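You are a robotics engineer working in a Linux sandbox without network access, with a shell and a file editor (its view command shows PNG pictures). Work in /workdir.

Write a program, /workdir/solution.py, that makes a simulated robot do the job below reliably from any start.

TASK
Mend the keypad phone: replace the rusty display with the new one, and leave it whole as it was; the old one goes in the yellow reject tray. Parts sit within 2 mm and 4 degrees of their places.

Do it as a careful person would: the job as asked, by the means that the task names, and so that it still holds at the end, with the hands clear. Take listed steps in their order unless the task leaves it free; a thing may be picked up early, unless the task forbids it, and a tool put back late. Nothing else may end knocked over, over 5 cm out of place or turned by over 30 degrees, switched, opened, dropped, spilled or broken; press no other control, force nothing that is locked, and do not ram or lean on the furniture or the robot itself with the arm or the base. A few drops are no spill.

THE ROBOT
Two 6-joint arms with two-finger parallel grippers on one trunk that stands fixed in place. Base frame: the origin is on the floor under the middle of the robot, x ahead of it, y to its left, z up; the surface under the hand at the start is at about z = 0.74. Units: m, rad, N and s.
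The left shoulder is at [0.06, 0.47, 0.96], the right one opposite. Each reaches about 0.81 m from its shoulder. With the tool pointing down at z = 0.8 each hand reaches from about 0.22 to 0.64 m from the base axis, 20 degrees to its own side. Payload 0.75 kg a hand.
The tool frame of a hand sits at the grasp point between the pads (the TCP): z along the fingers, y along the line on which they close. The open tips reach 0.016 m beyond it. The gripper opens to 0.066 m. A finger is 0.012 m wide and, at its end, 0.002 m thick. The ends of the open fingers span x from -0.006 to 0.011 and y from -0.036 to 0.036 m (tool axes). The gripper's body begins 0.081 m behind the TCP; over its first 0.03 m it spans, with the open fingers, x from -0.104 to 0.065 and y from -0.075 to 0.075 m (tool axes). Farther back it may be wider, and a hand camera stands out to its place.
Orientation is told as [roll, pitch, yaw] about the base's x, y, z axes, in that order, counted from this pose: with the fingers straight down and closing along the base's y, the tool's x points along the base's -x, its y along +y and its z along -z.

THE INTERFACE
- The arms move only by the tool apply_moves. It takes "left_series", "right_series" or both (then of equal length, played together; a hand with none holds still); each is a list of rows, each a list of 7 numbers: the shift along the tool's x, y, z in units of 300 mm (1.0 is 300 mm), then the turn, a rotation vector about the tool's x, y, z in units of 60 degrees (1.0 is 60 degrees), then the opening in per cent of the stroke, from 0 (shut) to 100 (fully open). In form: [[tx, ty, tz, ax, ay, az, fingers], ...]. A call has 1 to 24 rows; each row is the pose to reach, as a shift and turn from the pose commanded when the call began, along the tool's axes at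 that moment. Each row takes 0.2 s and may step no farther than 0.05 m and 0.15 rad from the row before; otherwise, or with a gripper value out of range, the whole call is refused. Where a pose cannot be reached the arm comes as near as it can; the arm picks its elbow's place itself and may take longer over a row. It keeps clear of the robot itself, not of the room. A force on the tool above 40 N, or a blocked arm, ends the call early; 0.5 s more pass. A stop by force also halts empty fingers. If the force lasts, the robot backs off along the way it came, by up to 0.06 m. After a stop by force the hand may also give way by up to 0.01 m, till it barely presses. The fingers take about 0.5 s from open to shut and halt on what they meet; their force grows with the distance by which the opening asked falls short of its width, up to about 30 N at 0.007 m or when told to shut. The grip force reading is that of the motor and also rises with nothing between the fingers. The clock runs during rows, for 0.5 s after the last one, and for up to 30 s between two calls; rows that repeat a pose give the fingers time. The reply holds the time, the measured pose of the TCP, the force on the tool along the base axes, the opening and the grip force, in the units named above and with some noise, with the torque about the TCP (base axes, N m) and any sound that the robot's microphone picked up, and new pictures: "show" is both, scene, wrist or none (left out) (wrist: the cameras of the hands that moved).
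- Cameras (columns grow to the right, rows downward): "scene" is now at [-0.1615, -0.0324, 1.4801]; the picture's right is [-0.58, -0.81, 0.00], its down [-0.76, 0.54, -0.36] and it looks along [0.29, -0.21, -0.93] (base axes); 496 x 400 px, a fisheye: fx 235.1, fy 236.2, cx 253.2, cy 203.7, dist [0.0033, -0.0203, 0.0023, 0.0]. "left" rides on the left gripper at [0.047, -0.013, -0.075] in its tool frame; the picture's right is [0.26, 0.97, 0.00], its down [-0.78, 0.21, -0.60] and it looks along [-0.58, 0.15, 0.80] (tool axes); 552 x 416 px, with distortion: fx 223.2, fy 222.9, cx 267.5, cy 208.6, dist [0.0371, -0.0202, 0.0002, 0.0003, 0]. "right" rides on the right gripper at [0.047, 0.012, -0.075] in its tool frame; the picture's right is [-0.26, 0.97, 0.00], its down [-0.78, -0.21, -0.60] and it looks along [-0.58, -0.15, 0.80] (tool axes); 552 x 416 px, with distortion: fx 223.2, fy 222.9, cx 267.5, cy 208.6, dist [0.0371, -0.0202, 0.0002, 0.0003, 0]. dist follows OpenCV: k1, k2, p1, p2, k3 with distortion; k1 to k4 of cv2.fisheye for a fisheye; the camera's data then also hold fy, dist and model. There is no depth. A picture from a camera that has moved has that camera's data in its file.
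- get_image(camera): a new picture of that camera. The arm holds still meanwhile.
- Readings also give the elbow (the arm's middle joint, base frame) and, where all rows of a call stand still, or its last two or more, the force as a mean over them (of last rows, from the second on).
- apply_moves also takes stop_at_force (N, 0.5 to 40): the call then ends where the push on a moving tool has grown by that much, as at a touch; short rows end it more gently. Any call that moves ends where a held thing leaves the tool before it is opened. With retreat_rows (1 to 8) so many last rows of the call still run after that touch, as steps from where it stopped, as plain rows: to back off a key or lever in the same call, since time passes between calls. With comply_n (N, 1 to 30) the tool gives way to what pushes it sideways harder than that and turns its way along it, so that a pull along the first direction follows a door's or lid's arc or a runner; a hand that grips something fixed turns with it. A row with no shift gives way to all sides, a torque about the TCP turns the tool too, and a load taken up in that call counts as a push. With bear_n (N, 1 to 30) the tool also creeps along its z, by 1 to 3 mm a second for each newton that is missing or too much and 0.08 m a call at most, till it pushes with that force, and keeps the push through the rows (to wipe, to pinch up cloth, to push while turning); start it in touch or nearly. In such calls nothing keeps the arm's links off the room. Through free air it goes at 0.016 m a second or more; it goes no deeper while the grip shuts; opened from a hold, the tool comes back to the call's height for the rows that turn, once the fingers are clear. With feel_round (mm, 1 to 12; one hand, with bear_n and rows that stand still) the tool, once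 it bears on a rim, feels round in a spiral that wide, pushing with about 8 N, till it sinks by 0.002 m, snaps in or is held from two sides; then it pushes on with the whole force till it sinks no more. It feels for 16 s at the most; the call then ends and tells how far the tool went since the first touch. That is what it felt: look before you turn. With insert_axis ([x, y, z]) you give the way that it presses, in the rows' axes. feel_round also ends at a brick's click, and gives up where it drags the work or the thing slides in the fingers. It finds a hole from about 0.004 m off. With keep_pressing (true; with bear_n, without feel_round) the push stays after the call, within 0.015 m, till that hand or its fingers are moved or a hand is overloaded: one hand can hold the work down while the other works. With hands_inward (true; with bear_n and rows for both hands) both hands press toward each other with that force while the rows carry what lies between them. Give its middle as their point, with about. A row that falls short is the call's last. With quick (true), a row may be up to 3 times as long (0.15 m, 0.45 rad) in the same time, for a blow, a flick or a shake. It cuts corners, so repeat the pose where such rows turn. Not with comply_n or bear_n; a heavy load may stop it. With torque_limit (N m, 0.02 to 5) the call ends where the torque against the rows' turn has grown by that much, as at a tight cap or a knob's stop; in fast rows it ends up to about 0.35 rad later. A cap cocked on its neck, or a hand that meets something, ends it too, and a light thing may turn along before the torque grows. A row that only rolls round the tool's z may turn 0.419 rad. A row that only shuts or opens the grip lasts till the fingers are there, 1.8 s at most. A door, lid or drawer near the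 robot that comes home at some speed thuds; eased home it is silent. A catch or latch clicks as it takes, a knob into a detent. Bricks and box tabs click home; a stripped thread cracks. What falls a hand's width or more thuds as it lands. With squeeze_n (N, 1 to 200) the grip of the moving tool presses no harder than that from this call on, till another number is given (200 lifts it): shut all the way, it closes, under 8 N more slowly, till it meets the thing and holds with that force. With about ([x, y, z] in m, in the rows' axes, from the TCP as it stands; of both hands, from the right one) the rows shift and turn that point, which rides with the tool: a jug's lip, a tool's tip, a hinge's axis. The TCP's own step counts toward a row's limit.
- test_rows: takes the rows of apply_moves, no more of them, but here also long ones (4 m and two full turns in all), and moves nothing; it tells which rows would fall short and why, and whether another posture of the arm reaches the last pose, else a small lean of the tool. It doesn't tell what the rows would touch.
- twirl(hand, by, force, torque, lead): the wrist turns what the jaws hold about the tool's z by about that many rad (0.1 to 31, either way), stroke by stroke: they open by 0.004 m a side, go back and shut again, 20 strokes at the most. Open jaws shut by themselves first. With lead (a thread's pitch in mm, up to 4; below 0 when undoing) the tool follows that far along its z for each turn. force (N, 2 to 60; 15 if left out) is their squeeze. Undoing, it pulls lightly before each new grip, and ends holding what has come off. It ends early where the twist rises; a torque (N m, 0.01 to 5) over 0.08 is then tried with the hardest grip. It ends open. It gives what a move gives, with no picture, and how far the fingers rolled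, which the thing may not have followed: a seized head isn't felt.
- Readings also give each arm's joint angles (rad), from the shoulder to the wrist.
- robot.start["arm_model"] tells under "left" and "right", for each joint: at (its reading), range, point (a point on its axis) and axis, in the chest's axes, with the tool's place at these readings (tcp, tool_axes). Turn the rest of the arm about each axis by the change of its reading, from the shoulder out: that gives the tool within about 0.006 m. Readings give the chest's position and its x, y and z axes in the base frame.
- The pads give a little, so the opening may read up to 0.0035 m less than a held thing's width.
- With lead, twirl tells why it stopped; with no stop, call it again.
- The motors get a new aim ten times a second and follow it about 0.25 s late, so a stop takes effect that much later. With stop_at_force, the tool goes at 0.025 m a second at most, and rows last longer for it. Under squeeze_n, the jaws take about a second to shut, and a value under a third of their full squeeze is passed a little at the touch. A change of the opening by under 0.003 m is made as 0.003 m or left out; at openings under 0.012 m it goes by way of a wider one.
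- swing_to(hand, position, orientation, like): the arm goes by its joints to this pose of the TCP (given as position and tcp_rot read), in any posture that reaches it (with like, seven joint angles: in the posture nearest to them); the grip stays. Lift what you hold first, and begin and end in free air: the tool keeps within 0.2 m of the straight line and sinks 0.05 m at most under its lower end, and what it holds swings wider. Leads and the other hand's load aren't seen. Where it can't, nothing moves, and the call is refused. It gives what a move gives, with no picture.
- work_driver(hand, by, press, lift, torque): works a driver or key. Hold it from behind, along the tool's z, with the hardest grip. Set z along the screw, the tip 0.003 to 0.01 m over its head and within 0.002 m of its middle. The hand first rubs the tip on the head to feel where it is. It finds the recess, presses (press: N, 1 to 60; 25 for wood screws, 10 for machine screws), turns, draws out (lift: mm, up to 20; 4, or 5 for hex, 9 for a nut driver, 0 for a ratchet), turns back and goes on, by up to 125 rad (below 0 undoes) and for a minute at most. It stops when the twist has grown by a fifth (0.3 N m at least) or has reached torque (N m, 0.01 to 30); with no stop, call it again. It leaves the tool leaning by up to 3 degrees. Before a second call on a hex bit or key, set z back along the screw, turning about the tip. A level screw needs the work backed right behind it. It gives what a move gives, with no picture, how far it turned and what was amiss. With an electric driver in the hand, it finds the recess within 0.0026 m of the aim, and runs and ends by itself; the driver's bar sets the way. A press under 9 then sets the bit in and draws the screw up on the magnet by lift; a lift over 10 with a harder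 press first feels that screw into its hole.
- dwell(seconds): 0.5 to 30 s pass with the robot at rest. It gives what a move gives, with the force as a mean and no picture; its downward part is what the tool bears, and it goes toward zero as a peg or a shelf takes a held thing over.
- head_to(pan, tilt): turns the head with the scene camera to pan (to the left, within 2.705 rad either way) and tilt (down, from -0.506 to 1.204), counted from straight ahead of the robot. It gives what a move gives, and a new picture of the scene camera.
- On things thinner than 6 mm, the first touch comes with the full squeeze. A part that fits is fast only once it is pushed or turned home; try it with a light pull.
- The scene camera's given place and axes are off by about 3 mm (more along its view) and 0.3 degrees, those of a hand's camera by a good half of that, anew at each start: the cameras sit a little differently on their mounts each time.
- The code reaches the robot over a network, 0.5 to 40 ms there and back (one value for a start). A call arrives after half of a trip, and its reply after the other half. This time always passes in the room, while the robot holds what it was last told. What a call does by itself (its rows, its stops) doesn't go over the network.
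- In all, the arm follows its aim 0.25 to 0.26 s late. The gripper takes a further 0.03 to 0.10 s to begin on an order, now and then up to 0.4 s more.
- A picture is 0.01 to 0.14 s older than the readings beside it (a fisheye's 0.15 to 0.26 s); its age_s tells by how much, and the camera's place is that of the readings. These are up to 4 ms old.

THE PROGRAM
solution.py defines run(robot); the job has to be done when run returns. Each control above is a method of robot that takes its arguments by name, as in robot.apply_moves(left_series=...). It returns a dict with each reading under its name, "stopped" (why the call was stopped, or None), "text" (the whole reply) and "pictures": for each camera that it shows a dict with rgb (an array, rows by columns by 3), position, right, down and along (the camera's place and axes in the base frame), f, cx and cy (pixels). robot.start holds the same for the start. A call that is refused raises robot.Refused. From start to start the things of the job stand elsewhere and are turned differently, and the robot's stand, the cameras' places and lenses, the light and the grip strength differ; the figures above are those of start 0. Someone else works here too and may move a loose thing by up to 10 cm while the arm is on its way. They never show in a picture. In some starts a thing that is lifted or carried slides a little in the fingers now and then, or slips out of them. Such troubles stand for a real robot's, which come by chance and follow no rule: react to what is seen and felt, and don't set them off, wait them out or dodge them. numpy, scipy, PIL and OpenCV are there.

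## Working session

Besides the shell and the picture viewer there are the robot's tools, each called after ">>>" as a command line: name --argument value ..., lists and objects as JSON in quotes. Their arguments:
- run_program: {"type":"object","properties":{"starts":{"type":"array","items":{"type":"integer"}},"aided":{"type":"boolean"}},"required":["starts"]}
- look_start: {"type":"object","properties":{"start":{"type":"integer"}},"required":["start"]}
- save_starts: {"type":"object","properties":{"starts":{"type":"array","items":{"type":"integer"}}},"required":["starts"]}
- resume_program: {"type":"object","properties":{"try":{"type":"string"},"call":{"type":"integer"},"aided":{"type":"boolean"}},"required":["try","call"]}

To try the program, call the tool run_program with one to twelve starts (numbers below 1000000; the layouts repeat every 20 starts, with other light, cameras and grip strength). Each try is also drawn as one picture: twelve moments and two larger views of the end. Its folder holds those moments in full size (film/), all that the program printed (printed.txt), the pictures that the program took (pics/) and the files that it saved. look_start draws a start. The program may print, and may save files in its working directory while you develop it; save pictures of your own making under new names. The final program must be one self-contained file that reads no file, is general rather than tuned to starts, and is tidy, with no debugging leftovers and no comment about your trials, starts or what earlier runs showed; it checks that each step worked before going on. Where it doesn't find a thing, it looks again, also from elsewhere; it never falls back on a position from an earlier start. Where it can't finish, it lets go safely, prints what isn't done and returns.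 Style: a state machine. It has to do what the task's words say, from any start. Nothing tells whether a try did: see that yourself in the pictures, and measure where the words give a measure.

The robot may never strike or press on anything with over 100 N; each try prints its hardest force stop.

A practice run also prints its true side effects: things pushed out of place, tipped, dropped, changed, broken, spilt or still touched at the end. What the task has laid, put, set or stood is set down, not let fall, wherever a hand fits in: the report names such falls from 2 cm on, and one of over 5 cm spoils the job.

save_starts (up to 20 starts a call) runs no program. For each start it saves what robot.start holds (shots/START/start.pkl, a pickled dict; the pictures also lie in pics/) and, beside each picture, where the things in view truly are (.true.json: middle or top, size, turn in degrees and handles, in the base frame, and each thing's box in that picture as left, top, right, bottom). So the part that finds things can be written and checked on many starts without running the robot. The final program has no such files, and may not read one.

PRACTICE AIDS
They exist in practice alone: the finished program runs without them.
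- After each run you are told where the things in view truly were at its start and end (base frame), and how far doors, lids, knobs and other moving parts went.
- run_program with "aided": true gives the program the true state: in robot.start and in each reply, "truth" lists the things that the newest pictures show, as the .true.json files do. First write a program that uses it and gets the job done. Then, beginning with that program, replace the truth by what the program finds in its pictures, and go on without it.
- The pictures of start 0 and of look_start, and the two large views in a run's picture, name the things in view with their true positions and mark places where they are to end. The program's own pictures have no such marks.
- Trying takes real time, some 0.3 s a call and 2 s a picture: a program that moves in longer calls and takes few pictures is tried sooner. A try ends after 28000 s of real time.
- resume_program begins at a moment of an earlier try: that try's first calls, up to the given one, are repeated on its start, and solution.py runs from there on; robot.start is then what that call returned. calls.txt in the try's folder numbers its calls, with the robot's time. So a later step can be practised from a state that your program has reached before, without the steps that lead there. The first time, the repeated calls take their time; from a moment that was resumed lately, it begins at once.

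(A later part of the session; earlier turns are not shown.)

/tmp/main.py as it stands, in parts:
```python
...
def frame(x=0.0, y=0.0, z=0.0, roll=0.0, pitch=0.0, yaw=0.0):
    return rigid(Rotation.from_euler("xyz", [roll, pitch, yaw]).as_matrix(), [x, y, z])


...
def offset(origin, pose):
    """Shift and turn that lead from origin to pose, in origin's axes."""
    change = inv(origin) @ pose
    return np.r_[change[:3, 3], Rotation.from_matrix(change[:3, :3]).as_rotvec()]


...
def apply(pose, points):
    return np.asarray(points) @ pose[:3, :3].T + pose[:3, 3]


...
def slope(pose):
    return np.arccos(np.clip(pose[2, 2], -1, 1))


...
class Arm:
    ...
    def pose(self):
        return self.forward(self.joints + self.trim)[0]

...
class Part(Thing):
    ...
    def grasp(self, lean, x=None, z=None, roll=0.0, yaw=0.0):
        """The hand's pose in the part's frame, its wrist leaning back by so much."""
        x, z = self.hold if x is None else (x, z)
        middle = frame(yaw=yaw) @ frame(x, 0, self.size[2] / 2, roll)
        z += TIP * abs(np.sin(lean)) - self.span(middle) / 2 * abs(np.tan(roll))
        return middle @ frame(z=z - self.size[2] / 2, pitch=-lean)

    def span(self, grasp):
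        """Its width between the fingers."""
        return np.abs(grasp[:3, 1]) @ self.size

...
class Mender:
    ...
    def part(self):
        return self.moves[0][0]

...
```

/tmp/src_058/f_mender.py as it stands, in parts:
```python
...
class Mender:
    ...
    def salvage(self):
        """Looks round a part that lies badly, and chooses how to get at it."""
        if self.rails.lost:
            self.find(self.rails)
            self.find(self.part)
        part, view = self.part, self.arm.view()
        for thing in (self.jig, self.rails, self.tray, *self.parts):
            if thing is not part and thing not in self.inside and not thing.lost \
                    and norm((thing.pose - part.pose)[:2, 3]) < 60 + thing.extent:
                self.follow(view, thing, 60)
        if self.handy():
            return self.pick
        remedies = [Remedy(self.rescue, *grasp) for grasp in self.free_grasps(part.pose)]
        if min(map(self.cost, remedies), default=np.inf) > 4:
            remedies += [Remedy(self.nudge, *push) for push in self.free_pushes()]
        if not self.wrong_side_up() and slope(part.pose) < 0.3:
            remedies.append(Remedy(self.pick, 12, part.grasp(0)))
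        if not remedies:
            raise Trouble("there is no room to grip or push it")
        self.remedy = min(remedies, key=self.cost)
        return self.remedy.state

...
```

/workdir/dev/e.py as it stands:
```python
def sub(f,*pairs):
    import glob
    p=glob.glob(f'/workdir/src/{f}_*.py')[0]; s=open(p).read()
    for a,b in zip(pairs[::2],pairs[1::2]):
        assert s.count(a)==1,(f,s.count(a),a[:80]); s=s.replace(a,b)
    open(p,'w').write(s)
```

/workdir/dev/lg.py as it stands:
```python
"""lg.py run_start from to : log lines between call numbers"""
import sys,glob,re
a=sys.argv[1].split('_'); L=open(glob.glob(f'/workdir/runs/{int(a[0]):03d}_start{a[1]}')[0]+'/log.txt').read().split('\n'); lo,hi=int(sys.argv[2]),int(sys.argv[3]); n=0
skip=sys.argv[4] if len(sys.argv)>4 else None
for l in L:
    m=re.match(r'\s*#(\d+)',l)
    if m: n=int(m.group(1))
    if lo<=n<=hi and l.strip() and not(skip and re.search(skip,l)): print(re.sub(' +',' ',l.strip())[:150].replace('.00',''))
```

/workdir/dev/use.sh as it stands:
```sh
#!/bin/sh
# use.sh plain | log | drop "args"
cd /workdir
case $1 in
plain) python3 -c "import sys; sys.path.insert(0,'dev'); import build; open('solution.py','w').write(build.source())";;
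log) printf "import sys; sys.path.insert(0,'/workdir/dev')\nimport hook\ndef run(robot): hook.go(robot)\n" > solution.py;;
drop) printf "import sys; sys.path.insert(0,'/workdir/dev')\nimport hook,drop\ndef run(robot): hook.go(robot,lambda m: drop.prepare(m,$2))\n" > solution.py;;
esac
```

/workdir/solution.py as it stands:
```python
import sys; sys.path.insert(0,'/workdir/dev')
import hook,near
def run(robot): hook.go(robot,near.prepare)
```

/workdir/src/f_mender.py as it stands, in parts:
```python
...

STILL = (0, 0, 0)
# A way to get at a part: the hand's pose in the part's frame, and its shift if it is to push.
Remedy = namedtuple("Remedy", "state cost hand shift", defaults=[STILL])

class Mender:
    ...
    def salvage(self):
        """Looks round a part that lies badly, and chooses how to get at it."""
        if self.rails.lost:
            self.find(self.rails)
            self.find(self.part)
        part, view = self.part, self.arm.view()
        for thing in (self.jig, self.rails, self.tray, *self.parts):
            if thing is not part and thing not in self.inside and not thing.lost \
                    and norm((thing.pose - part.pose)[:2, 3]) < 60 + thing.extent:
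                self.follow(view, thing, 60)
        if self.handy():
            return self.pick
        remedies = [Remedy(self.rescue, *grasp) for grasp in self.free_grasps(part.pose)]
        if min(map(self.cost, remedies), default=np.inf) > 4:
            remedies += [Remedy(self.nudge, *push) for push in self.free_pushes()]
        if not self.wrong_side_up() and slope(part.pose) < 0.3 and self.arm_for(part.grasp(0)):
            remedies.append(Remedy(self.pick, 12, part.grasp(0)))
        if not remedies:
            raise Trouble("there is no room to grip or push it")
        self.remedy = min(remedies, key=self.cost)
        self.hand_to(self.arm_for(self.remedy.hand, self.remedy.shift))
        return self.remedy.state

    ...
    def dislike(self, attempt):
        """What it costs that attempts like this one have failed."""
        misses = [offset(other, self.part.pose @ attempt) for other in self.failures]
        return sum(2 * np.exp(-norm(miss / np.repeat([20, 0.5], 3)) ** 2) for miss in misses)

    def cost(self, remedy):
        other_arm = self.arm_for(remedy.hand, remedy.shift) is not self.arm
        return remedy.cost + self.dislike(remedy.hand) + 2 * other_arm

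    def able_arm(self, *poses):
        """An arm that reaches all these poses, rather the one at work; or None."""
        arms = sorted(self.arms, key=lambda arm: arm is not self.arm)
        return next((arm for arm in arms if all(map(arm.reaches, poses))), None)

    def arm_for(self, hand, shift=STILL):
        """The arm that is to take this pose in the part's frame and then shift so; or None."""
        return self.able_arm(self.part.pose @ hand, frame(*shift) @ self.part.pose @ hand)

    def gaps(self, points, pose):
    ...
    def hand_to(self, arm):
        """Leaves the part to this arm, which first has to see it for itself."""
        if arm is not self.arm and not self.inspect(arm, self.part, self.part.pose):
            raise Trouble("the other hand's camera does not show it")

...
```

>>> run_program --starts '[242,262,245,246,250,254]' --aided true

```text
start 242: the program ran to its end; ended at 669 s after 634 calls; force stops 0; side effects: none; picture: runs/062_start242/film.png
truly, at the start (base frame, m): new display middle [0.479, 0.135, 0.757], turned -94.0 degrees; front shell middle [0.385, -0.06, 0.771], turned -90.0 degrees; battery cover middle [0.385, -0.06, 0.778], turned -90.0 degrees; rejects top [0.305, 0.13, 0.744], turned -87.0 degrees; yellow reject tray middle [0.305, 0.13, 0.751], turned -87.0 degrees; parts board middle [0.355, -0.26, 0.747], turned -90.0 degrees; parts board middle [0.479, 0.135, 0.747], turned -93.0 degrees; leaflet middle [0.672, 0.061, 0.873], turned -91.0 degrees; yellow small plug middle [0.431, 0.404, 0.744], turned -90.0 degrees; yellow lead middle [0.289, 0.425, 0.742]; orange keypad phone middle [0.546, 0.378, 0.772], turned -90.0 degrees; yellow wide plug middle [0.43, 0.446, 0.744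], turned -90.0 degrees
truly, at the end (base frame, m): new display middle [0.406, -0.06, 0.771], turned -90.0 degrees; front shell middle [0.385, -0.06, 0.771], turned -90.0 degrees; battery cover middle [0.385, -0.06, 0.778], turned -91.0 degrees; rusty display middle [0.309, 0.129, 0.746], turned -87.0 degrees; rejects top [0.306, 0.129, 0.744], turned -87.0 degrees; yellow lead middle [0.289, 0.425, 0.742]; parts board middle [0.355, -0.26, 0.747], turned -90.0 degrees; orange keypad phone middle [0.546, 0.378, 0.772], turned -90.0 degrees; purple phone middle [0.567, 0.466, 0.772], turned -90.0 degrees; yellow reject tray middle [0.306, 0.129, 0.751], turned -87.0 degrees; green phone middle [0.564, 0.554, 0.772], turned -90.0 degrees; parts board middle [0.479, 0.135, 0.747], turned -93.0 degrees

start 262: the program ran to its end; ended at 834 s after 877 calls; force stops 0; side effects: none; picture: runs/062_start262/film.png
truly, at the start (base frame, m): new display middle [0.479, 0.134, 0.757], turned -94.0 degrees; front shell middle [0.385, -0.06, 0.771], turned -90.0 degrees; battery cover middle [0.385, -0.06, 0.778], turned -90.0 degrees; rejects top [0.305, 0.13, 0.744], turned -87.0 degrees; yellow reject tray middle [0.305, 0.13, 0.751], turned -87.0 degrees; parts board middle [0.479, 0.134, 0.747], turned -93.0 degrees; parts board middle [0.355, -0.26, 0.747], turned -90.0 degrees; yellow small plug middle [0.431, 0.404, 0.744], turned -90.0 degrees; orange keypad phone middle [0.546, 0.378, 0.772], turned -90.0 degrees; leaflet middle [0.672, 0.06, 0.873], turned -91.0 degrees; yellow lead middle [0.289, 0.425, 0.742]; yellow wide plug middle [0.431, 0.446, 0.744], turned -90.0 degrees; purple phone middle [0.567, 0.466, 0.772], turned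 -90.0 degrees; brown pin plug middle [0.435, 0.522, 0.744], turned -90.0 degrees
truly, at the end (base frame, m): new display middle [0.406, -0.06, 0.771], turned -90.0 degrees; front shell middle [0.385, -0.06, 0.771], turned -90.0 degrees; battery cover middle [0.385, -0.06, 0.778], turned -90.0 degrees; rusty display middle [0.31, 0.129, 0.746], turned -87.0 degrees; rejects top [0.307, 0.128, 0.744], turned -87.0 degrees; yellow lead middle [0.289, 0.425, 0.742]; yellow small plug middle [0.431, 0.404, 0.744], turned -90.0 degrees; yellow wide plug middle [0.431, 0.446, 0.744], turned -90.0 degrees; parts board middle [0.355, -0.26, 0.747], turned -90.0 degrees; brown pin plug middle [0.435, 0.522, 0.744], turned -90.0 degrees; orange keypad phone middle [0.546, 0.378, 0.772], turned -90.0 degrees; purple phone middle [0.567, 0.466, 0.772], turned -90.0 degrees; yellow reject tray middle [0.307, 0.128, 0.751], turned -87.0 degrees; green phone middle [0.564, 0.554, 0.772], turned -90.0 degrees; parts board middle [0.48, 0.134, 0.747], turned -93.0 degrees

start 245: the program ran to its end; ended at 642 s after 606 calls; force stops 0; side effects: none; picture: runs/062_start245/film.png
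truly, at the start (base frame, m): new display middle [0.432, 0.109, 0.757], turned -75.0 degrees; front shell middle [0.385, -0.11, 0.771], turned -90.0 degrees; battery cover middle [0.385, -0.11, 0.778], turned -90.0 degrees; rejects top [0.305, 0.08, 0.744], turned -87.0 degrees; parts board middle [0.355, -0.31, 0.747], turned -90.0 degrees; yellow reject tray middle [0.305, 0.08, 0.751], turned -87.0 degrees; leaflet middle [0.681, -0.075, 0.873], turned -100.0 degrees; parts board middle [0.432, 0.109, 0.747], turned -74.0 degrees; yellow lead middle [0.289, 0.375, 0.742]
truly, at the end (base frame, m): new display middle [0.406, -0.11, 0.771], turned -90.0 degrees; phone board middle [0.385, -0.11, 0.775], turned -90.0 degrees; blue battery middle [0.369, -0.11, 0.781], turned -90.0 degrees; front shell middle [0.385, -0.11, 0.771], turned -90.0 degrees; inner chassis middle [0.385, -0.11, 0.777], turned -90.0 degrees; battery cover middle [0.385, -0.11, 0.778], turned -90.0 degrees; rusty display middle [0.305, 0.08, 0.746], turned -64.0 degrees; rejects top [0.305, 0.08, 0.744], turned -87.0 degrees; yellow lead middle [0.289, 0.375, 0.742]; parts board middle [0.355, -0.31, 0.747], turned -90.0 degrees; yellow wide plug middle [0.431, 0.396, 0.744], turned -90.0 degrees; orange keypad phone middle [0.546, 0.328, 0.772], turned -90.0 degrees; purple phone middle [0.567, 0.416, 0.772], turned -90.0 degrees; green phone middle [0.564, 0.504, 0.772], turned -90.0 degrees; parts board middle [0.432, 0.109, 0.747], turned -74.0 degrees; yellow reject tray middle [0.305, 0.08, 0.751], turned -87.0 degrees

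start 246: the program ran to its end; ended at 413 s after 357 calls; force stops 0; side effects: none; picture: runs/062_start246/film.png
truly, at the start (base frame, m): new display middle [0.429, 0.104, 0.757], turned -92.0 degrees; front shell middle [0.385, -0.11, 0.771], turned -90.0 degrees; battery cover middle [0.385, -0.11, 0.778], turned -90.0 degrees; rejects top [0.305, 0.08, 0.744], turned -87.0 degrees; leaflet middle [0.612, -0.177, 0.873], turned -89.0 degrees; parts board middle [0.355, -0.31, 0.747], turned -90.0 degrees; yellow reject tray middle [0.305, 0.08, 0.751], turned -87.0 degrees; parts board middle [0.429, 0.104, 0.747], turned -91.0 degrees; yellow small plug middle [0.431, 0.354, 0.744], turned -90.0 degrees; orange keypad phone middle [0.546, 0.328, 0.772], turned -90.0 degrees; yellow lead middle [0.289, 0.375, 0.742]; yellow wide plug middle [0.43, 0.396, 0.744], turned -90.0 degrees
truly, at the end (base frame, m): new display middle [0.407, -0.012, 0.742], turned -90.0 degrees; phone board middle [0.355, -0.214, 0.757], turned -90.0 degrees; blue battery middle [0.356, -0.332, 0.758], turned -90.0 degrees; front shell middle [0.385, -0.11, 0.771], turned -90.0 degrees; inner chassis middle [0.355, -0.274, 0.76], turned -90.0 degrees; battery cover middle [0.355, -0.39, 0.763], turned -90.0 degrees; rusty display middle [0.306, 0.082, 0.746], turned -41.0 degrees; rejects top [0.305, 0.08, 0.744], turned -87.0 degrees; yellow lead middle [0.289, 0.375, 0.742]; parts board middle [0.355, -0.31, 0.747], turned -90.0 degrees; orange keypad phone middle [0.546, 0.328, 0.772], turned -90.0 degrees; purple phone middle [0.567, 0.416, 0.772], turned -90.0 degrees; green phone middle [0.564, 0.504, 0.772], turned -90.0 degrees; yellow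 reject tray middle [0.305, 0.08, 0.751], turned -87.0 degrees; parts board middle [0.429, 0.104, 0.747], turned -91.0 degrees; leaflet middle [0.612, -0.177, 0.873], turned -89.0 degrees

start 250: the program ran to its end; ended at 739 s after 762 calls; force stops 0; side effects: none; picture: runs/062_start250/film.png
truly, at the start (base frame, m): new display middle [0.443, 0.103, 0.757], turned -95.0 degrees; front shell middle [0.385, -0.11, 0.771], turned -90.0 degrees; battery cover middle [0.385, -0.11, 0.778], turned -90.0 degrees; rejects top [0.305, 0.08, 0.744], turned -87.0 degrees; parts board middle [0.355, -0.31, 0.747], turned -90.0 degrees; yellow reject tray middle [0.305, 0.08, 0.751], turned -87.0 degrees; parts board middle [0.443, 0.103, 0.747], turned -94.0 degrees; leaflet middle [0.61, -0.123, 0.873], turned -90.0 degrees; yellow small plug middle [0.431, 0.354, 0.744], turned -90.0 degrees; yellow lead middle [0.289, 0.375, 0.742]; orange keypad phone middle [0.546, 0.328, 0.772], turned -90.0 degrees; yellow wide plug middle [0.431, 0.396, 0.744], turned -90.0 degrees
truly, at the end (base frame, m): new display middle [0.406, -0.11, 0.771], turned -90.0 degrees; phone board middle [0.385, -0.11, 0.775], turned -90.0 degrees; front shell middle [0.385, -0.11, 0.771], turned -90.0 degrees; inner chassis middle [0.385, -0.11, 0.777], turned -90.0 degrees; battery cover middle [0.385, -0.11, 0.778], turned -90.0 degrees; rusty display middle [0.307, 0.082, 0.746], turned -41.0 degrees; rejects top [0.305, 0.08, 0.744], turned -87.0 degrees; yellow lead middle [0.289, 0.375, 0.742]; parts board middle [0.355, -0.31, 0.747], turned -90.0 degrees; yellow wide plug middle [0.431, 0.396, 0.744], turned -90.0 degrees; orange keypad phone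 middle [0.546, 0.328, 0.772], turned -90.0 degrees; purple phone middle [0.567, 0.416, 0.772], turned -90.0 degrees; green phone middle [0.564, 0.504, 0.772], turned -90.0 degrees; yellow reject tray middle [0.305, 0.08, 0.751], turned -87.0 degrees; parts board middle [0.443, 0.103, 0.747], turned -94.0 degrees; leaflet middle [0.61, -0.123, 0.873], turned -90.0 degrees

start 254: the program ran to its end; ended at 628 s after 637 calls; force stops 0; side effects: none; picture: runs/062_start254/film.png
truly, at the start (base frame, m): new display middle [0.431, 0.076, 0.757], turned -97.0 degrees; front shell middle [0.385, -0.11, 0.771], turned -90.0 degrees; battery cover middle [0.385, -0.11, 0.778], turned -90.0 degrees; rejects top [0.305, 0.08, 0.744], turned -87.0 degrees; yellow reject tray middle [0.305, 0.08, 0.751], turned -87.0 degrees; parts board middle [0.355, -0.31, 0.747], turned -90.0 degrees; parts board middle [0.431, 0.076, 0.747], turned -96.0 degrees; leaflet middle [0.643, -0.088, 0.873], turned -95.0 degrees; yellow small plug middle [0.431, 0.354, 0.744], turned -90.0 degrees; yellow lead middle [0.289, 0.375, 0.742]; orange keypad phone middle [0.546, 0.328, 0.772], turned -90.0 degrees; yellow wide plug middle [0.431, 0.396, 0.744], turned -90.0 degrees
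truly, at the end (base frame, m): new display middle [0.406, -0.11, 0.771], turned -90.0 degrees; front shell middle [0.385, -0.11, 0.771], turned -90.0 degrees; battery cover middle [0.385, -0.11, 0.778], turned -90.0 degrees; rusty display middle [0.306, 0.081, 0.746], turned -41.0 degrees; rejects top [0.307, 0.079, 0.744], turned -87.0 degrees; yellow lead middle [0.289, 0.375, 0.742]; parts board middle [0.355, -0.31, 0.747], turned -90.0 degrees; orange keypad phone middle [0.546, 0.328, 0.772], turned -90.0 degrees; purple phone middle [0.567, 0.416, 0.772], turned -90.0 degrees; green phone middle [0.564, 0.504, 0.772], turned -90.0 degrees; yellow reject tray middle [0.307, 0.079, 0.751], turned -87.0 degrees; parts board middle [0.431, 0.076, 0.747], turned -96.0 degrees
```

```bash
cd /workdir; python3 dev/sm.py 62 | cut -c1-330; python3 dev/lg.py 62_246 215 290 '^\s*(steer|open|seen)' | cut -c1-150 | uniq | head -64
```

```text
062_242  cov:L bat:L cha:L boa:L rus:LL new:LL<SHIFT [205. -10.]>LIg boa:Ig cha:IgP bat:Ig cov:IgP END#631 
062_245  cov:L bat:L cha:L boa:L rus:L new:LL<SHIFT [204. -66.]>LIg boa:Ig cha:IgP bat:Ig cov:IgP END#603 
062_246  cov:L bat:L cha:L boa:L rus:L new:L<right arm stopped: out of reach>#252<right arm does not reach that far>#260<right arm does not reach that far>#268<right arm does not reach that far>#276<right arm does not reach that far>#284SL<right arm does not reach that far>#325<right arm does not reach that far>#333<right arm do
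062_250  cov:L bat:L cha:L boa:L rus:L new:LL<SHIFT [202. -48.]>LIg boa:Ig<SLIP>#454 cha:IgP bat:Ig cov:IggP END#759 
062_254  cov:L bat:L cha:L boa:L rus:L new:LL<SHIFT [204. -46.]>LIg boa:Ig cha:IgP bat:Ig cov:IgP END#634 
062_262  cov:L bat:L cha:L boa:L rus:LL new:LL<SHIFT [199.  -1.]>LSL<left arm does not reach that far>#387LIg boa:Ig<SLIP>#524 cha:IgP bat:Ig cov:IggP END#874 
#216 new display ok 1/185/0.9 n1 [429.69 101.30 755.01 | -1 0 -24] T[429 104] z755 y-2 t0
#218 new display ok 1/184/0.9 n1 [429.60 101.35 755.01 | -1 0 -23] T[429 104] z755 y-2 t0
move [-0.13 -0.33 -0.66 | -0 2 4] f [ 3.6 -3.9 -1.9]
#220 new display ok 1/183/0.9 n1 [429.42 101.84 755 | -1 0 -21] T[429 104] z755 y-2 t0
#222 new display ok 1/147/0.9 n1 [429.42 101.45 755.45 | -4 1 -18] T[428 104] z755 y-2 t2
-- lift
move [-0.08 -0.49 0.19 | -0 1 -0] f [-0.5 -0.1 -2. ]
move [-0.76 -0.05 -1 | -0 3 1] f [ 1.5 -2.9 -2.4]
#224 == lay new display > jig
move [0.35 0.86 0.95 | -3 -1 3] f [-0.4 -0.7 -1.8]
move [-1.75 -0.26 -0.76 | 1 2 -5] f [-3.9 5.1 0.5]
#227 new display ok 0.82/147/0.6 n1 [404.44 -12.84 787.73 | -2 2 -6] T[403 -10] z788 y-2 t2
-- touch_down
move [-1.02 -0.18 0.88 | -2 5 2] f [-0.2 -0.5 1.3]
-- release
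move [0.36 -0.41 -0.10 | -0 2 2] f [-0.1 -1.6 -3.1]
#237 == look new display > jig
move [0.04 -0.23 0.14 | -2 -1 -4] f [ 4.3 -6.3 -1.1]
#239 new display ok 1/187/0.9 n6 [408.17 -13.40 738.94 | -2 -0 3] T[406 -11] z740 y-1 t0
move [-1.75 1.30 -0.15 | -3 3 -3] f [ 1.8 -2.7 -0.5]
move [-1.33 1.54 -0.38 | 4 2 -3] f [-3.1 -4.6 -0.1]
move [2.10 0.36 -0.76 | 5 2 -2] f [0. 0. 1.3]
#244 new display ok 1/187/0.9 n7 [405.97 -10.72 740.11 | -7 -1 -15] T[406 -11] z740 y-1 t0
plan right 0 [405.34 -110.53 769 | 0 0 0]
move [-0.35 -0.08 -0.30 | -4 -1 2] f [-3. -3.6 -0.1]
#247 new display NO 0.18/165/0.0 n17 [400.60 -18.55 741.60 | -22 -11 8] T[460 -28] z740 y2 t0
#247 new display ok 0.93/163/0.9 n1 [445.12 -22.31 742.32 | 39 11 21] T[460 -28] z740 y2 t0
move [0.92 -0.73 -0.23 | 0 1 -1] f [-0.5 0.1 0. ]
#249 new display NO 0.25/150/0.1 n3 [451.66 -29.53 741.70 | 37 11 37] T[468 -30] z740 y3 t0
#249 new display ok 1/173/0.9 n6 [467.39 -29.06 740.82 | -1 6 43] T[468 -30] z740 y3 t0
move [-8.41 -9.41 0.92 | 4 -5 0] f [-1.4 -2.2 0.8]
#251 new display ok 1/149/0.9 n1 [467.50 -29.06 740.19 | 1 1 44] T[468 -30] z740 y3 t0
PRINT new display to jig: the right arm stopped: out of reach
#252 == recover new display > jig
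-- release
move [-4.55 -5.11 2.79 | 10 -11 -0] f [ 3.7 4.6 -1.7]
#255 == look new display > jig
move [-2.94 2.30 0.02 | 1 1 5] f [ 4.7 6.2 -1.3]
#257 new display ok 1/187/0.9 n5 [471.32 -26.88 740.53 | -2 3 40] T[471 -27] z740 y3 t0
move [0.29 -0.89 0.39 | 1 0 1] f [ 5.2 4.7 -1. ]
#259 new display ok 1/187/0.9 n5 [471.27 -26.82 740.35 | -3 3 43] T[471 -27] z740 y3 t0
PRINT new display to jig: the right arm does not reach that far
#260 == recover new display > jig
-- release
move [0.08 0.36 -0.42 | 0 2 1] f [ 0. 0.1 -2. ]
#263 == look new display > jig
move [-1.04 -1.39 -0.64 | -1 5 3] f [-1. -1.8 0.1]
#265 new display ok 1/187/0.9 n5 [471.12 -26.74 739.95 | -5 3 44] T[471 -27] z740 y3 t0
move [0.29 -0.38 1.57 | 1 0 2] f [-3.8 -4.9 0.7]
#267 new display ok 1/187/0.9 n5 [471.40 -26.65 740.29 | -8 2 43] T[471 -27] z740 y3 t0
PRINT new display to jig: the right arm does not reach that far
#268 == recover new display > jig
-- release
move [0.80 1.41 3.07 | 4 0 3] f [ 0.2 0.5 -2.1]
#271 == look new display > jig
move [0.33 0.15 0.13 | 3 -1 2] f [-0.2 0.5 2.1]
#273 new display ok 1/187/0.9 n5 [471.01 -26.31 739.93 | -5 2 43] T[471 -27] z740 y3 t0
move [0.81 0.46 -1 | -1 -1 1] f [0.9 0.4 0.1]
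#275 new display ok 1/187/0.9 n6 [471.20 -26.45 740.41 | -4 2 45] T[471 -27] z740 y3 t0
PRINT new display to jig: the right arm does not reach that far
#276 == recover new display > jig
-- release
move [-0.34 -0.03 -0.63 | 1 2 3] f [ 1.4 1.2 -2.7]
#279 == look new display > jig
```

```bash
cd /workdir; python3 dev/lg.py 62_262 355 400 '^\s*(steer|seen)' | cut -c1-150 | uniq | head -56; cd dev; python3 - <<'E'
from e import sub
sub('f',
'''        self.span, body, part.handled = part.span(grasp), part.body, True
''','''        self.span, part.handled = part.span(grasp), True
        body, place = part.body, part.pose[:3, 3]
''',
'''            if part.body is not body or norm(offset(arm.pose, part.pose @ grasp)[3:]) > 0.3:
''','''            turn = norm(offset(arm.pose, part.pose @ grasp)[3:])
            if part.body is not body or turn > 0.3 or norm(part.pose[:3, 3] - place) > 20:
''')
E
```

```text
#358 new display NO 0/0 n0 T[197 4] z740 y15 t0
move [0.55 -0.53 -3.36 | -5 3 -3] f [ 0.7 -0.2 -2.1]
move [-2.34 -0.27 1.62 | 0 5 0] f [-1.1 3.6 -0.8]
#362 new display ok 0.98/131/0.9 n8 [196.94 -1.03 737.58 | -1 1 266] T[197 4] z740 y15 t0
move [1.39 1.32 -0.95 | 3 -5 -2] f [-2. 3.5 0.1]
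move [0.32 0.40 0.32 | 1 -4 -0] f [ 0.2 -0.9 0.1]
#366 new display ok 0.98/187/0.9 n7 [195.58 1.08 739.39 | 14 22 262] T[197 4] z740 y15 t0
#366 == salvage new display > jig
grasps 2 3.1 b3.4 [9 0 2.54 | 0 500 0] 4.4 b3.4 [9 -0 2.54 | 777 -0 3044]
#367 == rescue new display > jig
open 44.99999999999999 -> 44.8 [218.63 5.98 782.02 | -282 -35 -2863] f [ 1.6 -1.9 -1.6]
move [-0.04 0.70 -1.74 | 1 -0 0] f [ 0. -0.7 -3. ]
move [0.42 -0.20 -0.30 | 3 -2 -3] f [ 2.1 -4.3 -0.8]
move [2.17 -0.18 0.14 | 1 -4 4] f [ 0.8 -0.7 1.4]
#374 new display ok 0.99/205/0.9 n1 [196.95 0.95 738.20 | 11 24 267] T[197 4] z740 y15 t0
move [-1.17 -0.52 -0.66 | -1 -4 -2] f [ 0.2 -1.7 1.2]
#376 new display ok 0.92/205/0.8 n1 [196.97 1.04 738.31 | 9 22 268] T[197 4] z740 y15 t0
move [0.04 0.96 0.37 | 2 1 -5] f [ 0.6 -0.6 1.6]
#378 new display ok 0.91/203/0.8 n1 [196.98 1.01 738.34 | 7 22 267] T[197 4] z740 y15 t0
#380 new display ok 0.89/202/0.8 n1 [197 1.11 738.26 | 6 20 267] T[197 4] z740 y15 t0
open 0 -> 36.7 [205.76 4.18 742.56 | -56 522 264] f [ 1.7 -2.7 0.7]
#382 new display ok 0.91/179/0.8 n1 [196.27 1.62 738.32 | 14 22 268] T[196 4] z740 y15 t0
-- lift
move [-0.40 1.23 -2.56 | 6 -2 -2] f [ 1.3 -2.8 -2.6]
move [0.95 -0.01 -0.46 | 0 -1 -2] f [ 2.5 -2.6 -2.9]
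#384 == put_aside new display > jig
aside None [394 36 740 | 0 0 524]
#384 == lay new display > jig
move [0.48 1.31 -3.05 | 9 -3 -1] f [ 1.5 -4.2 -2.2]
move [1.16 1.66 -1.75 | 3 -4 3] f [-5.3 3.6 -0.4]
#387 new display ok 1/161/0.9 n15 [398.14 39.30 781.41 | 87 -433 527] T[397 40] z772 y30 t26
-- touch_down
PRINT new display to jig: the left arm does not reach that far
#387 == recover new display > jig
-- lift
move [-0.56 -0.16 -0.88 | 4 4 -4] f [ 0.5 -0.1 -1.4]
move [-1.14 0.72 -1.43 | 6 2 1] f [ 5.7 -5.3 -1.5]
#390 == put_aside new display > jig
aside None [394 36 740 | 0 0 1047]
#390 == lay new display > jig
move [-0.20 0.46 -0.94 | 5 6 -5] f [-1.4 -0.1 -2.2]
move [1.07 0.80 -0.65 | 5 -9 1] f [ 3.9 -2. -1.8]
#393 new display ok 1/161/0.9 n1 [395.72 37.95 787.05 | -1 -12 1049] T[394 38] z788 y60 t1
-- touch_down
move [3.95 -1.22 10.62 | 10 13 26] f [-7.6 6.5 17.7]
-- release
open 44.99999999999999 -> 44.8 [405 42.54 765.48 | -460 867 1006] f [-1.7 0.6 2.6]
move [-0.11 0.43 -1.67 | 2 -1 -3] f [ 3.7 -3. -2.8]
#397 == look new display > jig
move [-0.90 -0.73 0.06 | 2 2 -5] f [-3.4 4.6 1.3]
#399 new display ok 0.99/187/0.9 n4 [398.09 33.80 738.14 | -10 9 1078] T[398 35] z740 y61 t0
#399 == pick new display > jig
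move [0.07 0.02 1.84 | -2 -1 0] f [-0.4 -0.3 -2. ]
move [-1.98 -0.64 -0.06 | -4 0 3] f [-4.5 -4.6 -0.4]
move [1.12 -0.51 0.31 | 1 0 -1] f [1.2 0.9 1.7]
```

```bash
cd /workdir/dev; python3 - <<'E'
from e import sub
sub('f',
'''        """Draws the held part up out of whatever holds it, and out from under the phone."""
        arm, start = self.arm, self.arm.pose
        _, y, z = (inv(self.jig.pose) @ start @ self.grip)[:3, 3]
        away = frame(*self.jig.pose[:3, 1] * np.sign(y) * (12 if abs(y) < 70 and z < 22 else 0))
''','''        """Draws the held part up out of what holds it, and out from under the phone or the base."""
        arm, start = self.arm, self.arm.pose
        _, y, z = (inv(self.jig.pose) @ start @ self.grip)[:3, 3]
        away = frame(*self.jig.pose[:3, 1] * np.sign(y) * (12 if abs(y) < 70 and z < 22 else 0))
        away[0, 3] += max(BASE_CORNER[0] - apply(start @ self.grip, self.part.corners)[:, 0].min(), 0)
''')
sub('f','''        arm, start = self.arm, self.arm.pose
        _, y, z = (inv(self.jig.pose) @ start @ self.grip)[:3, 3]
''','''        arm, start, held = self.arm, self.arm.pose, self.arm.pose @ self.grip
        _, y, z = (inv(self.jig.pose) @ held)[:3, 3]
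''','''apply(start @ self.grip, self.part.corners)[:, 0].min(), 0)''','''apply(held, self.part.corners)[:, 0].min(), 0)''')
E
cd ..; dev/use.sh plain; awk 'length>100' solution.py; python3 -c "import solution"; dev/use.sh drop "seed=11,chance=0.4"; cat solution.py
```

```text
import sys; sys.path.insert(0,'/workdir/dev')
import hook,drop
def run(robot): hook.go(robot,lambda m: drop.prepare(m,seed=11,chance=0.4))
```

>>> run_program --starts '[260,261,263,267,268,273]' --aided true

```text
start 260: the program ran to its end; ended at 944 s after 917 calls; force stops 0; side effects: none; picture: runs/063_start260/film.png
truly, at the start (base frame, m): new display middle [0.464, 0.107, 0.757], turned -99.0 degrees; front shell middle [0.385, -0.11, 0.771], turned -90.0 degrees; battery cover middle [0.385, -0.11, 0.778], turned -90.0 degrees; rejects top [0.305, 0.08, 0.744], turned -87.0 degrees; yellow reject tray middle [0.305, 0.08, 0.751], turned -87.0 degrees; parts board middle [0.464, 0.107, 0.747], turned -98.0 degrees; parts board middle [0.355, -0.31, 0.747], turned -90.0 degrees; yellow small plug middle [0.431, 0.354, 0.744], turned -90.0 degrees; yellow lead middle [0.289, 0.375, 0.742]; orange keypad phone middle [0.546, 0.328, 0.772], turned -90.0 degrees; yellow wide plug middle [0.431, 0.396, 0.744], turned -90.0 degrees; leaflet middle [0.686, -0.011, 0.873], turned -98.0 degrees
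truly, at the end (base frame, m): new display middle [0.406, -0.11, 0.771], turned -90.0 degrees; front shell middle [0.385, -0.11, 0.771], turned -90.0 degrees; battery cover middle [0.385, -0.11, 0.778], turned -90.0 degrees; rusty display middle [0.305, 0.081, 0.746], turned -41.0 degrees; rejects top [0.305, 0.081, 0.744], turned -87.0 degrees; yellow lead middle [0.289, 0.375, 0.742]; parts board middle [0.331, -0.318, 0.747], turned -79.0 degrees; orange keypad phone middle [0.546, 0.328, 0.772], turned -90.0 degrees; purple phone middle [0.567, 0.416, 0.772], turned -90.0 degrees; green phone middle [0.564, 0.504, 0.772], turned -90.0 degrees; yellow reject tray middle [0.305, 0.081, 0.751], turned -87.0 degrees; parts board middle [0.464, 0.107, 0.747], turned -98.0 degrees

start 261: the program ran to its end; ended at 735 s after 640 calls; force stops 0; side effects: none; picture: runs/063_start261/film.png
truly, at the start (base frame, m): new display middle [0.517, 0.182, 0.757], turned -116.0 degrees; front shell middle [0.485, -0.06, 0.771], turned -90.0 degrees; battery cover middle [0.485, -0.06, 0.778], turned -90.0 degrees; rejects top [0.419, 0.047, 0.744], turned -173.0 degrees; parts board middle [0.455, -0.26, 0.747], turned -90.0 degrees; yellow reject tray middle [0.419, 0.047, 0.751], turned -173.0 degrees; parts board middle [0.517, 0.182, 0.747], turned -115.0 degrees; leaflet middle [0.728, -0.161, 0.873], turned -87.0 degrees; yellow lead middle [0.389, 0.425, 0.742]
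truly, at the end (base frame, m): new display middle [0.506, -0.06, 0.771], turned -90.0 degrees; phone board middle [0.485, -0.06, 0.775], turned -90.0 degrees; blue battery middle [0.456, -0.282, 0.758], turned -90.0 degrees; front shell middle [0.485, -0.06, 0.771], turned -90.0 degrees; inner chassis middle [0.472, -0.112, 0.748], turned 90.0 degrees; battery cover middle [0.454, -0.34, 0.763], turned -90.0 degrees; rusty display middle [0.418, 0.048, 0.746], turned -173.0 degrees; rejects top [0.419, 0.047, 0.744], turned -173.0 degrees; parts board middle [0.455, -0.26, 0.747], turned -90.0 degrees; yellow reject tray middle [0.419, 0.047, 0.751], turned -173.0 degrees; yellow lead middle [0.389, 0.425, 0.742]; parts board middle [0.517, 0.182, 0.747], turned -115.0 degrees; orange keypad phone middle [0.646, 0.378, 0.772], turned -90.0 degrees; leaflet middle [0.728, -0.161, 0.873], turned -87.0 degrees; purple phone middle [0.667, 0.466, 0.772], turned -90.0 degrees; green phone middle [0.664, 0.554, 0.772], turned -90.0 degrees
y", line 985, in run
    state = state()
  File "/workdir/dev/hook.py", line 26, in g
    r=f(self,*a,**k)
  File "/tmp/main.py", line 1065, in salvage
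    self.hand_to(self.arm_for(self.remedy.hand, self.remedy.shift))
    ~~~~~~~~~~~~^^^^^^^^^^^^^^^^^^^^^^^^^^^^^^^^^^^^^^^^^^^^^^^^^^^
  File "/tmp/main.py", line 1564, in hand_to
    if arm is not self.arm and not self.inspect(arm, self.part, self.part.pose):
                                   ~~~~~~~~~~~~^^^^^^^^^^^^^^^^^^^^^^^^^^^^^^^^
  File "/tmp/main.py", line 1488, in inspect
    stance = next(filter(arm.looks_from, stances), None)
                         ^^^^^^^^^^^^^^
AttributeError: 'NoneType' object has no attribute 'looks_from'

start 263: the program ran to its end; ended at 908 s after 846 calls; force stops 0; side effects: none; picture: runs/063_start263/film.png
truly, at the start (base frame, m): new display middle [0.445, 0.033, 0.757], turned -121.0 degrees; front shell middle [0.385, -0.16, 0.771], turned -90.0 degrees; battery cover middle [0.385, -0.16, 0.778], turned -90.0 degrees; rejects top [0.305, 0.03, 0.744], turned -87.0 degrees; parts board middle [0.355, -0.36, 0.747], turned -90.0 degrees; yellow reject tray middle [0.305, 0.03, 0.751], turned -87.0 degrees; parts board middle [0.445, 0.033, 0.747], turned -120.0 degrees; leaflet middle [0.66, -0.118, 0.873], turned -83.0 degrees; yellow lead middle [0.289, 0.325, 0.742]; orange keypad phone middle [0.546, 0.278, 0.772], turned -90.0 degrees; earpieces box middle [0.75, -0.586, 0.807], turned -103.0 degrees; yellow wide plug middle [0.431, 0.346, 0.744], turned -90.0 degrees
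truly, at the end (base frame, m): new display middle [0.406, -0.16, 0.771], turned -90.0 degrees; front shell middle [0.385, -0.16, 0.771], turned -90.0 degrees; battery cover middle [0.385, -0.16, 0.778], turned -90.0 degrees; rusty display middle [0.306, 0.032, 0.746], turned -87.0 degrees; rejects top [0.305, 0.03, 0.744], turned -87.0 degrees; parts board middle [0.341, -0.366, 0.747], turned -84.0 degrees; yellow lead middle [0.289, 0.325, 0.742]; purple phone middle [0.567, 0.366, 0.772], turned -90.0 degrees; green phone middle [0.564, 0.454, 0.772], turned -90.0 degrees; orange keypad phone middle [0.546, 0.278, 0.772], turned -90.0 degrees; yellow reject tray middle [0.305, 0.03, 0.751], turned -87.0 degrees

start 267: the program ran to its end; ended at 1043 s after 926 calls; force stops 0; side effects: none; picture: runs/063_start267/film.png
truly, at the start (base frame, m): new display middle [0.426, 0.137, 0.757], turned -100.0 degrees; front shell middle [0.435, -0.11, 0.771], turned -90.0 degrees; battery cover middle [0.435, -0.11, 0.778], turned -90.0 degrees; rejects top [0.374, 0.009, 0.744], turned -84.0 degrees; parts board middle [0.426, 0.137, 0.747], turned -99.0 degrees; yellow reject tray middle [0.374, 0.009, 0.751], turned -84.0 degrees; parts board middle [0.405, -0.31, 0.747], turned -90.0 degrees; yellow lead middle [0.339, 0.375, 0.742]; orange keypad phone middle [0.596, 0.328, 0.772], turned -90.0 degrees; leaflet middle [0.661, -0.188, 0.873], turned -89.0 degrees
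truly, at the end (base frame, m): new display middle [0.456, -0.11, 0.771], turned -90.0 degrees; front shell middle [0.435, -0.11, 0.771], turned -90.0 degrees; battery cover middle [0.435, -0.11, 0.778], turned -90.0 degrees; rusty display middle [0.374, 0.01, 0.746], turned -84.0 degrees; rejects top [0.374, 0.009, 0.744], turned -84.0 degrees; yellow lead middle [0.339, 0.375, 0.742]; parts board middle [0.406, -0.317, 0.747], turned -90.0 degrees; yellow wide plug middle [0.48, 0.396, 0.744], turned -90.0 degrees; yellow small plug middle [0.481, 0.354, 0.744], turned -90.0 degrees; brown pin plug middle [0.485, 0.472, 0.744], turned -90.0 degrees; orange keypad phone middle [0.596, 0.328, 0.772], turned -90.0 degrees; parts board middle [0.426, 0.137, 0.747], turned -99.0 degrees; purple phone middle [0.617, 0.416, 0.772], turned -90.0 degrees; green phone middle [0.614, 0.504, 0.772], turned -90.0 degrees; leaflet middle [0.661, -0.188, 0.873], turned -89.0 degrees

start 268: the program ran to its end; ended at 936 s after 879 calls; force stops 0; side effects: none; picture: runs/063_start268/film.png
truly, at the start (base frame, m): new display middle [0.524, 0.049, 0.757], turned -76.0 degrees; front shell middle [0.435, -0.06, 0.771], turned -90.0 degrees; battery cover middle [0.435, -0.06, 0.778], turned -90.0 degrees; rejects top [0.355, 0.13, 0.744], turned -87.0 degrees; parts board middle [0.405, -0.26, 0.747], turned -90.0 degrees; yellow reject tray middle [0.355, 0.13, 0.751], turned -87.0 degrees; parts board middle [0.524, 0.049, 0.747], turned -75.0 degrees; yellow lead middle [0.339, 0.425, 0.742]; leaflet middle [0.709, 0.039, 0.873], turned -88.0 degrees
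truly, at the end (base frame, m): blue battery middle [0.419, -0.06, 0.781], turned -90.0 degrees; front shell middle [0.435, -0.06, 0.771], turned -90.0 degrees; inner chassis middle [0.435, -0.06, 0.777], turned -90.0 degrees; battery cover middle [0.435, -0.06, 0.778], turned -89.0 degrees; rusty display middle [0.356, 0.133, 0.746], turned 93.0 degrees; rejects top [0.355, 0.133, 0.744], turned -87.0 degrees; yellow lead middle [0.339, 0.425, 0.742]; parts board middle [0.405, -0.268, 0.747], turned -89.0 degrees; yellow reject tray middle [0.355, 0.133, 0.751], turned -87.0 degrees; orange keypad phone middle [0.596, 0.378, 0.772], turned -90.0 degrees; purple phone middle [0.617, 0.466, 0.772], turned -90.0 degrees; green phone middle [0.614, 0.554, 0.772], turned -90.0 degrees

start 273: the program ran to its end; ended at 947 s after 994 calls; force stops 0; side effects: none; picture: runs/063_start273/film.png
truly, at the start (base frame, m): new display middle [0.422, 0.195, 0.757], turned -125.0 degrees; front shell middle [0.435, -0.06, 0.771], turned -90.0 degrees; battery cover middle [0.435, -0.06, 0.778], turned -90.0 degrees; rejects top [0.372, 0.066, 0.744], turned 6.0 degrees; yellow reject tray middle [0.372, 0.066, 0.751], turned 6.0 degrees; parts board middle [0.422, 0.195, 0.747], turned -124.0 degrees; parts board middle [0.405, -0.26, 0.747], turned -90.0 degrees; yellow lead middle [0.339, 0.425, 0.742]; orange keypad phone middle [0.596, 0.378, 0.772], turned -90.0 degrees; yellow wide plug middle [0.481, 0.446, 0.744], turned -90.0 degrees
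truly, at the end (base frame, m): blue battery middle [0.419, -0.06, 0.781], turned -90.0 degrees; front shell middle [0.435, -0.06, 0.771], turned -90.0 degrees; inner chassis middle [0.435, -0.06, 0.777], turned -90.0 degrees; battery cover middle [0.435, -0.06, 0.778], turned -90.0 degrees; rusty display middle [0.372, 0.065, 0.746], turned -174.0 degrees; rejects top [0.372, 0.066, 0.744], turned 6.0 degrees; yellow lead middle [0.339, 0.425, 0.742]; parts board middle [0.404, -0.268, 0.747], turned -90.0 degrees; yellow wide plug middle [0.481, 0.446, 0.744], turned -90.0 degrees; parts board middle [0.422, 0.195, 0.747], turned -124.0 degrees; orange keypad phone middle [0.596, 0.378, 0.772], turned -90.0 degrees; purple phone middle [0.617, 0.466, 0.772], turned -90.0 degrees; green phone middle [0.614, 0.554, 0.772], turned -90.0 degrees; yellow reject tray middle [0.372, 0.066, 0.751], turned 6.0 degrees
```

```bash
cd /workdir; python3 dev/sm.py 63 | cut -c1-330; cd dev; python3 - <<'E'
from e import sub
sub('f',
''' and slope(part.pose) < 0.3 and self.arm_for(part.grasp(0)):
            remedies.append(Remedy(self.pick, 12, part.grasp(0)))
''',''' and slope(part.pose) < 0.3:
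            remedies.append(Remedy(self.pick, 12, part.grasp(0)))
        remedies = [remedy for remedy in remedies if self.arm_for(remedy)]
''',
'''        self.hand_to(self.arm_for(self.remedy.hand, self.remedy.shift))
''','''        self.hand_to(self.arm_for(self.remedy))
''',
'''        other_arm = self.arm_for(remedy.hand, remedy.shift) is not self.arm
        return remedy.cost + self.dislike(remedy.hand) + 2 * other_arm
''','''        return remedy.cost + self.dislike(remedy.hand) + 2 * (self.arm_for(remedy) is not self.arm)
''',
'''    def arm_for(self, hand, shift=STILL):
        """The arm that is to take this pose in the part's frame and then shift so; or None."""
        return self.able_arm(self.part.pose @ hand, frame(*shift) @ self.part.pose @ hand)
''','''    def arm_for(self, remedy):
        """The arm that can carry out a remedy, or None."""
        hand = self.part.pose @ remedy.hand
        return self.able_arm(hand, frame(*remedy.shift) @ hand)
''',
'''STILL = (0, 0, 0)
''','',
'''defaults=[STILL])''','''defaults=[(0, 0, 0)])''')
E
cd ..; dev/use.sh plain; awk 'length>100' solution.py; python3 -c "import solution"; dev/use.sh drop "seed=11,chance=0.4"; sed -n '/def salvage/,/def rescue/p' src/f_mender.py
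```

```text
063_260  cov:L bat:L cha:L[d-80 t23 z0]SL boa:L rus:L[d37 t0 z0]L new:LI[d30 t172 z0^]STLIg boa:Ig<SLIP>#525 cha:I[d-73 t20 z0]NSLIg bat:Ig cov:I[d-71 t18 z0]Igggg<it does not sink into its seat>#822LIgP END#914 
063_261  cov:L[d-6 t15 z27]SL bat:L cha:L boa:L[d-67 t1 z6]NL rus:L[d21 t0 z0]L new:LIg boa:Ig cha:I[d-89 t166 z-3^]NNN TRACEBACK
063_263  cov:L bat:L[d-214 t0 z15] cha:L[d-72 t20 z0]NSLL boa:L rus:L new:LI[d29 t165 z0^]STLIg boa:I[d-38 t17 z0]NNSLIg cha:I[d-147 t0 z15]IgP bat:Ig cov:IgP END#843 
063_267  cov:L[d-72 t9 z7]SL bat:L cha:L[d-17 t163 z-3^]NSTLLL boa:L[d-76 t32 z0]S<fingers did not close on it>#349NSTLLL rus:L new:LIg boa:Ig cha:IgP bat:Ig cov:IgP END#923 
063_268  cov:L bat:L[d-49 t15 z0]SL cha:L[d-78 t22 z0]SL boa:L[d-8 t2 z32]L rus:L[d20 t169 z0^]SLL new:LIg boa:Ig cha:IgP bat:I[d-75 t25 z0]SL<SLIP>#614Ig cov:I[d-16 t171 z7^]NSTLIgP END#876 
063_273  cov:L[d-12 t155 z0^]STLL bat:L[d-67 t14 z0]SL cha:L[d-3 t6 z31]L boa:L rus:LL new:LIgg boa:Ig cha:IgP bat:Ig cov:I[d-26 t159 z0^]STLIgP END#991 
    def salvage(self):
        """Looks round a part that lies badly, and chooses how to get at it."""
        if self.rails.lost:
            self.find(self.rails)
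            self.find(self.part)
        part, view = self.part, self.arm.view()
        for thing in (self.jig, self.rails, self.tray, *self.parts):
            if thing is not part and thing not in self.inside and not thing.lost \
                    and norm((thing.pose - part.pose)[:2, 3]) < 60 + thing.extent:
                self.follow(view, thing, 60)
        if self.handy():
            return self.pick
        remedies = [Remedy(self.rescue, *grasp) for grasp in self.free_grasps(part.pose)]
        if min(map(self.cost, remedies), default=np.inf) > 4:
            remedies += [Remedy(self.nudge, *push) for push in self.free_pushes()]
        if not self.wrong_side_up() and slope(part.pose) < 0.3:
            remedies.append(Remedy(self.pick, 12, part.grasp(0)))
        remedies = [remedy for remedy in remedies if self.arm_for(remedy)]
        if not remedies:
            raise Trouble("there is no room to grip or push it")
        self.remedy = min(remedies, key=self.cost)
        self.hand_to(self.arm_for(self.remedy))
        return self.remedy.state

    def rescue(self):
```

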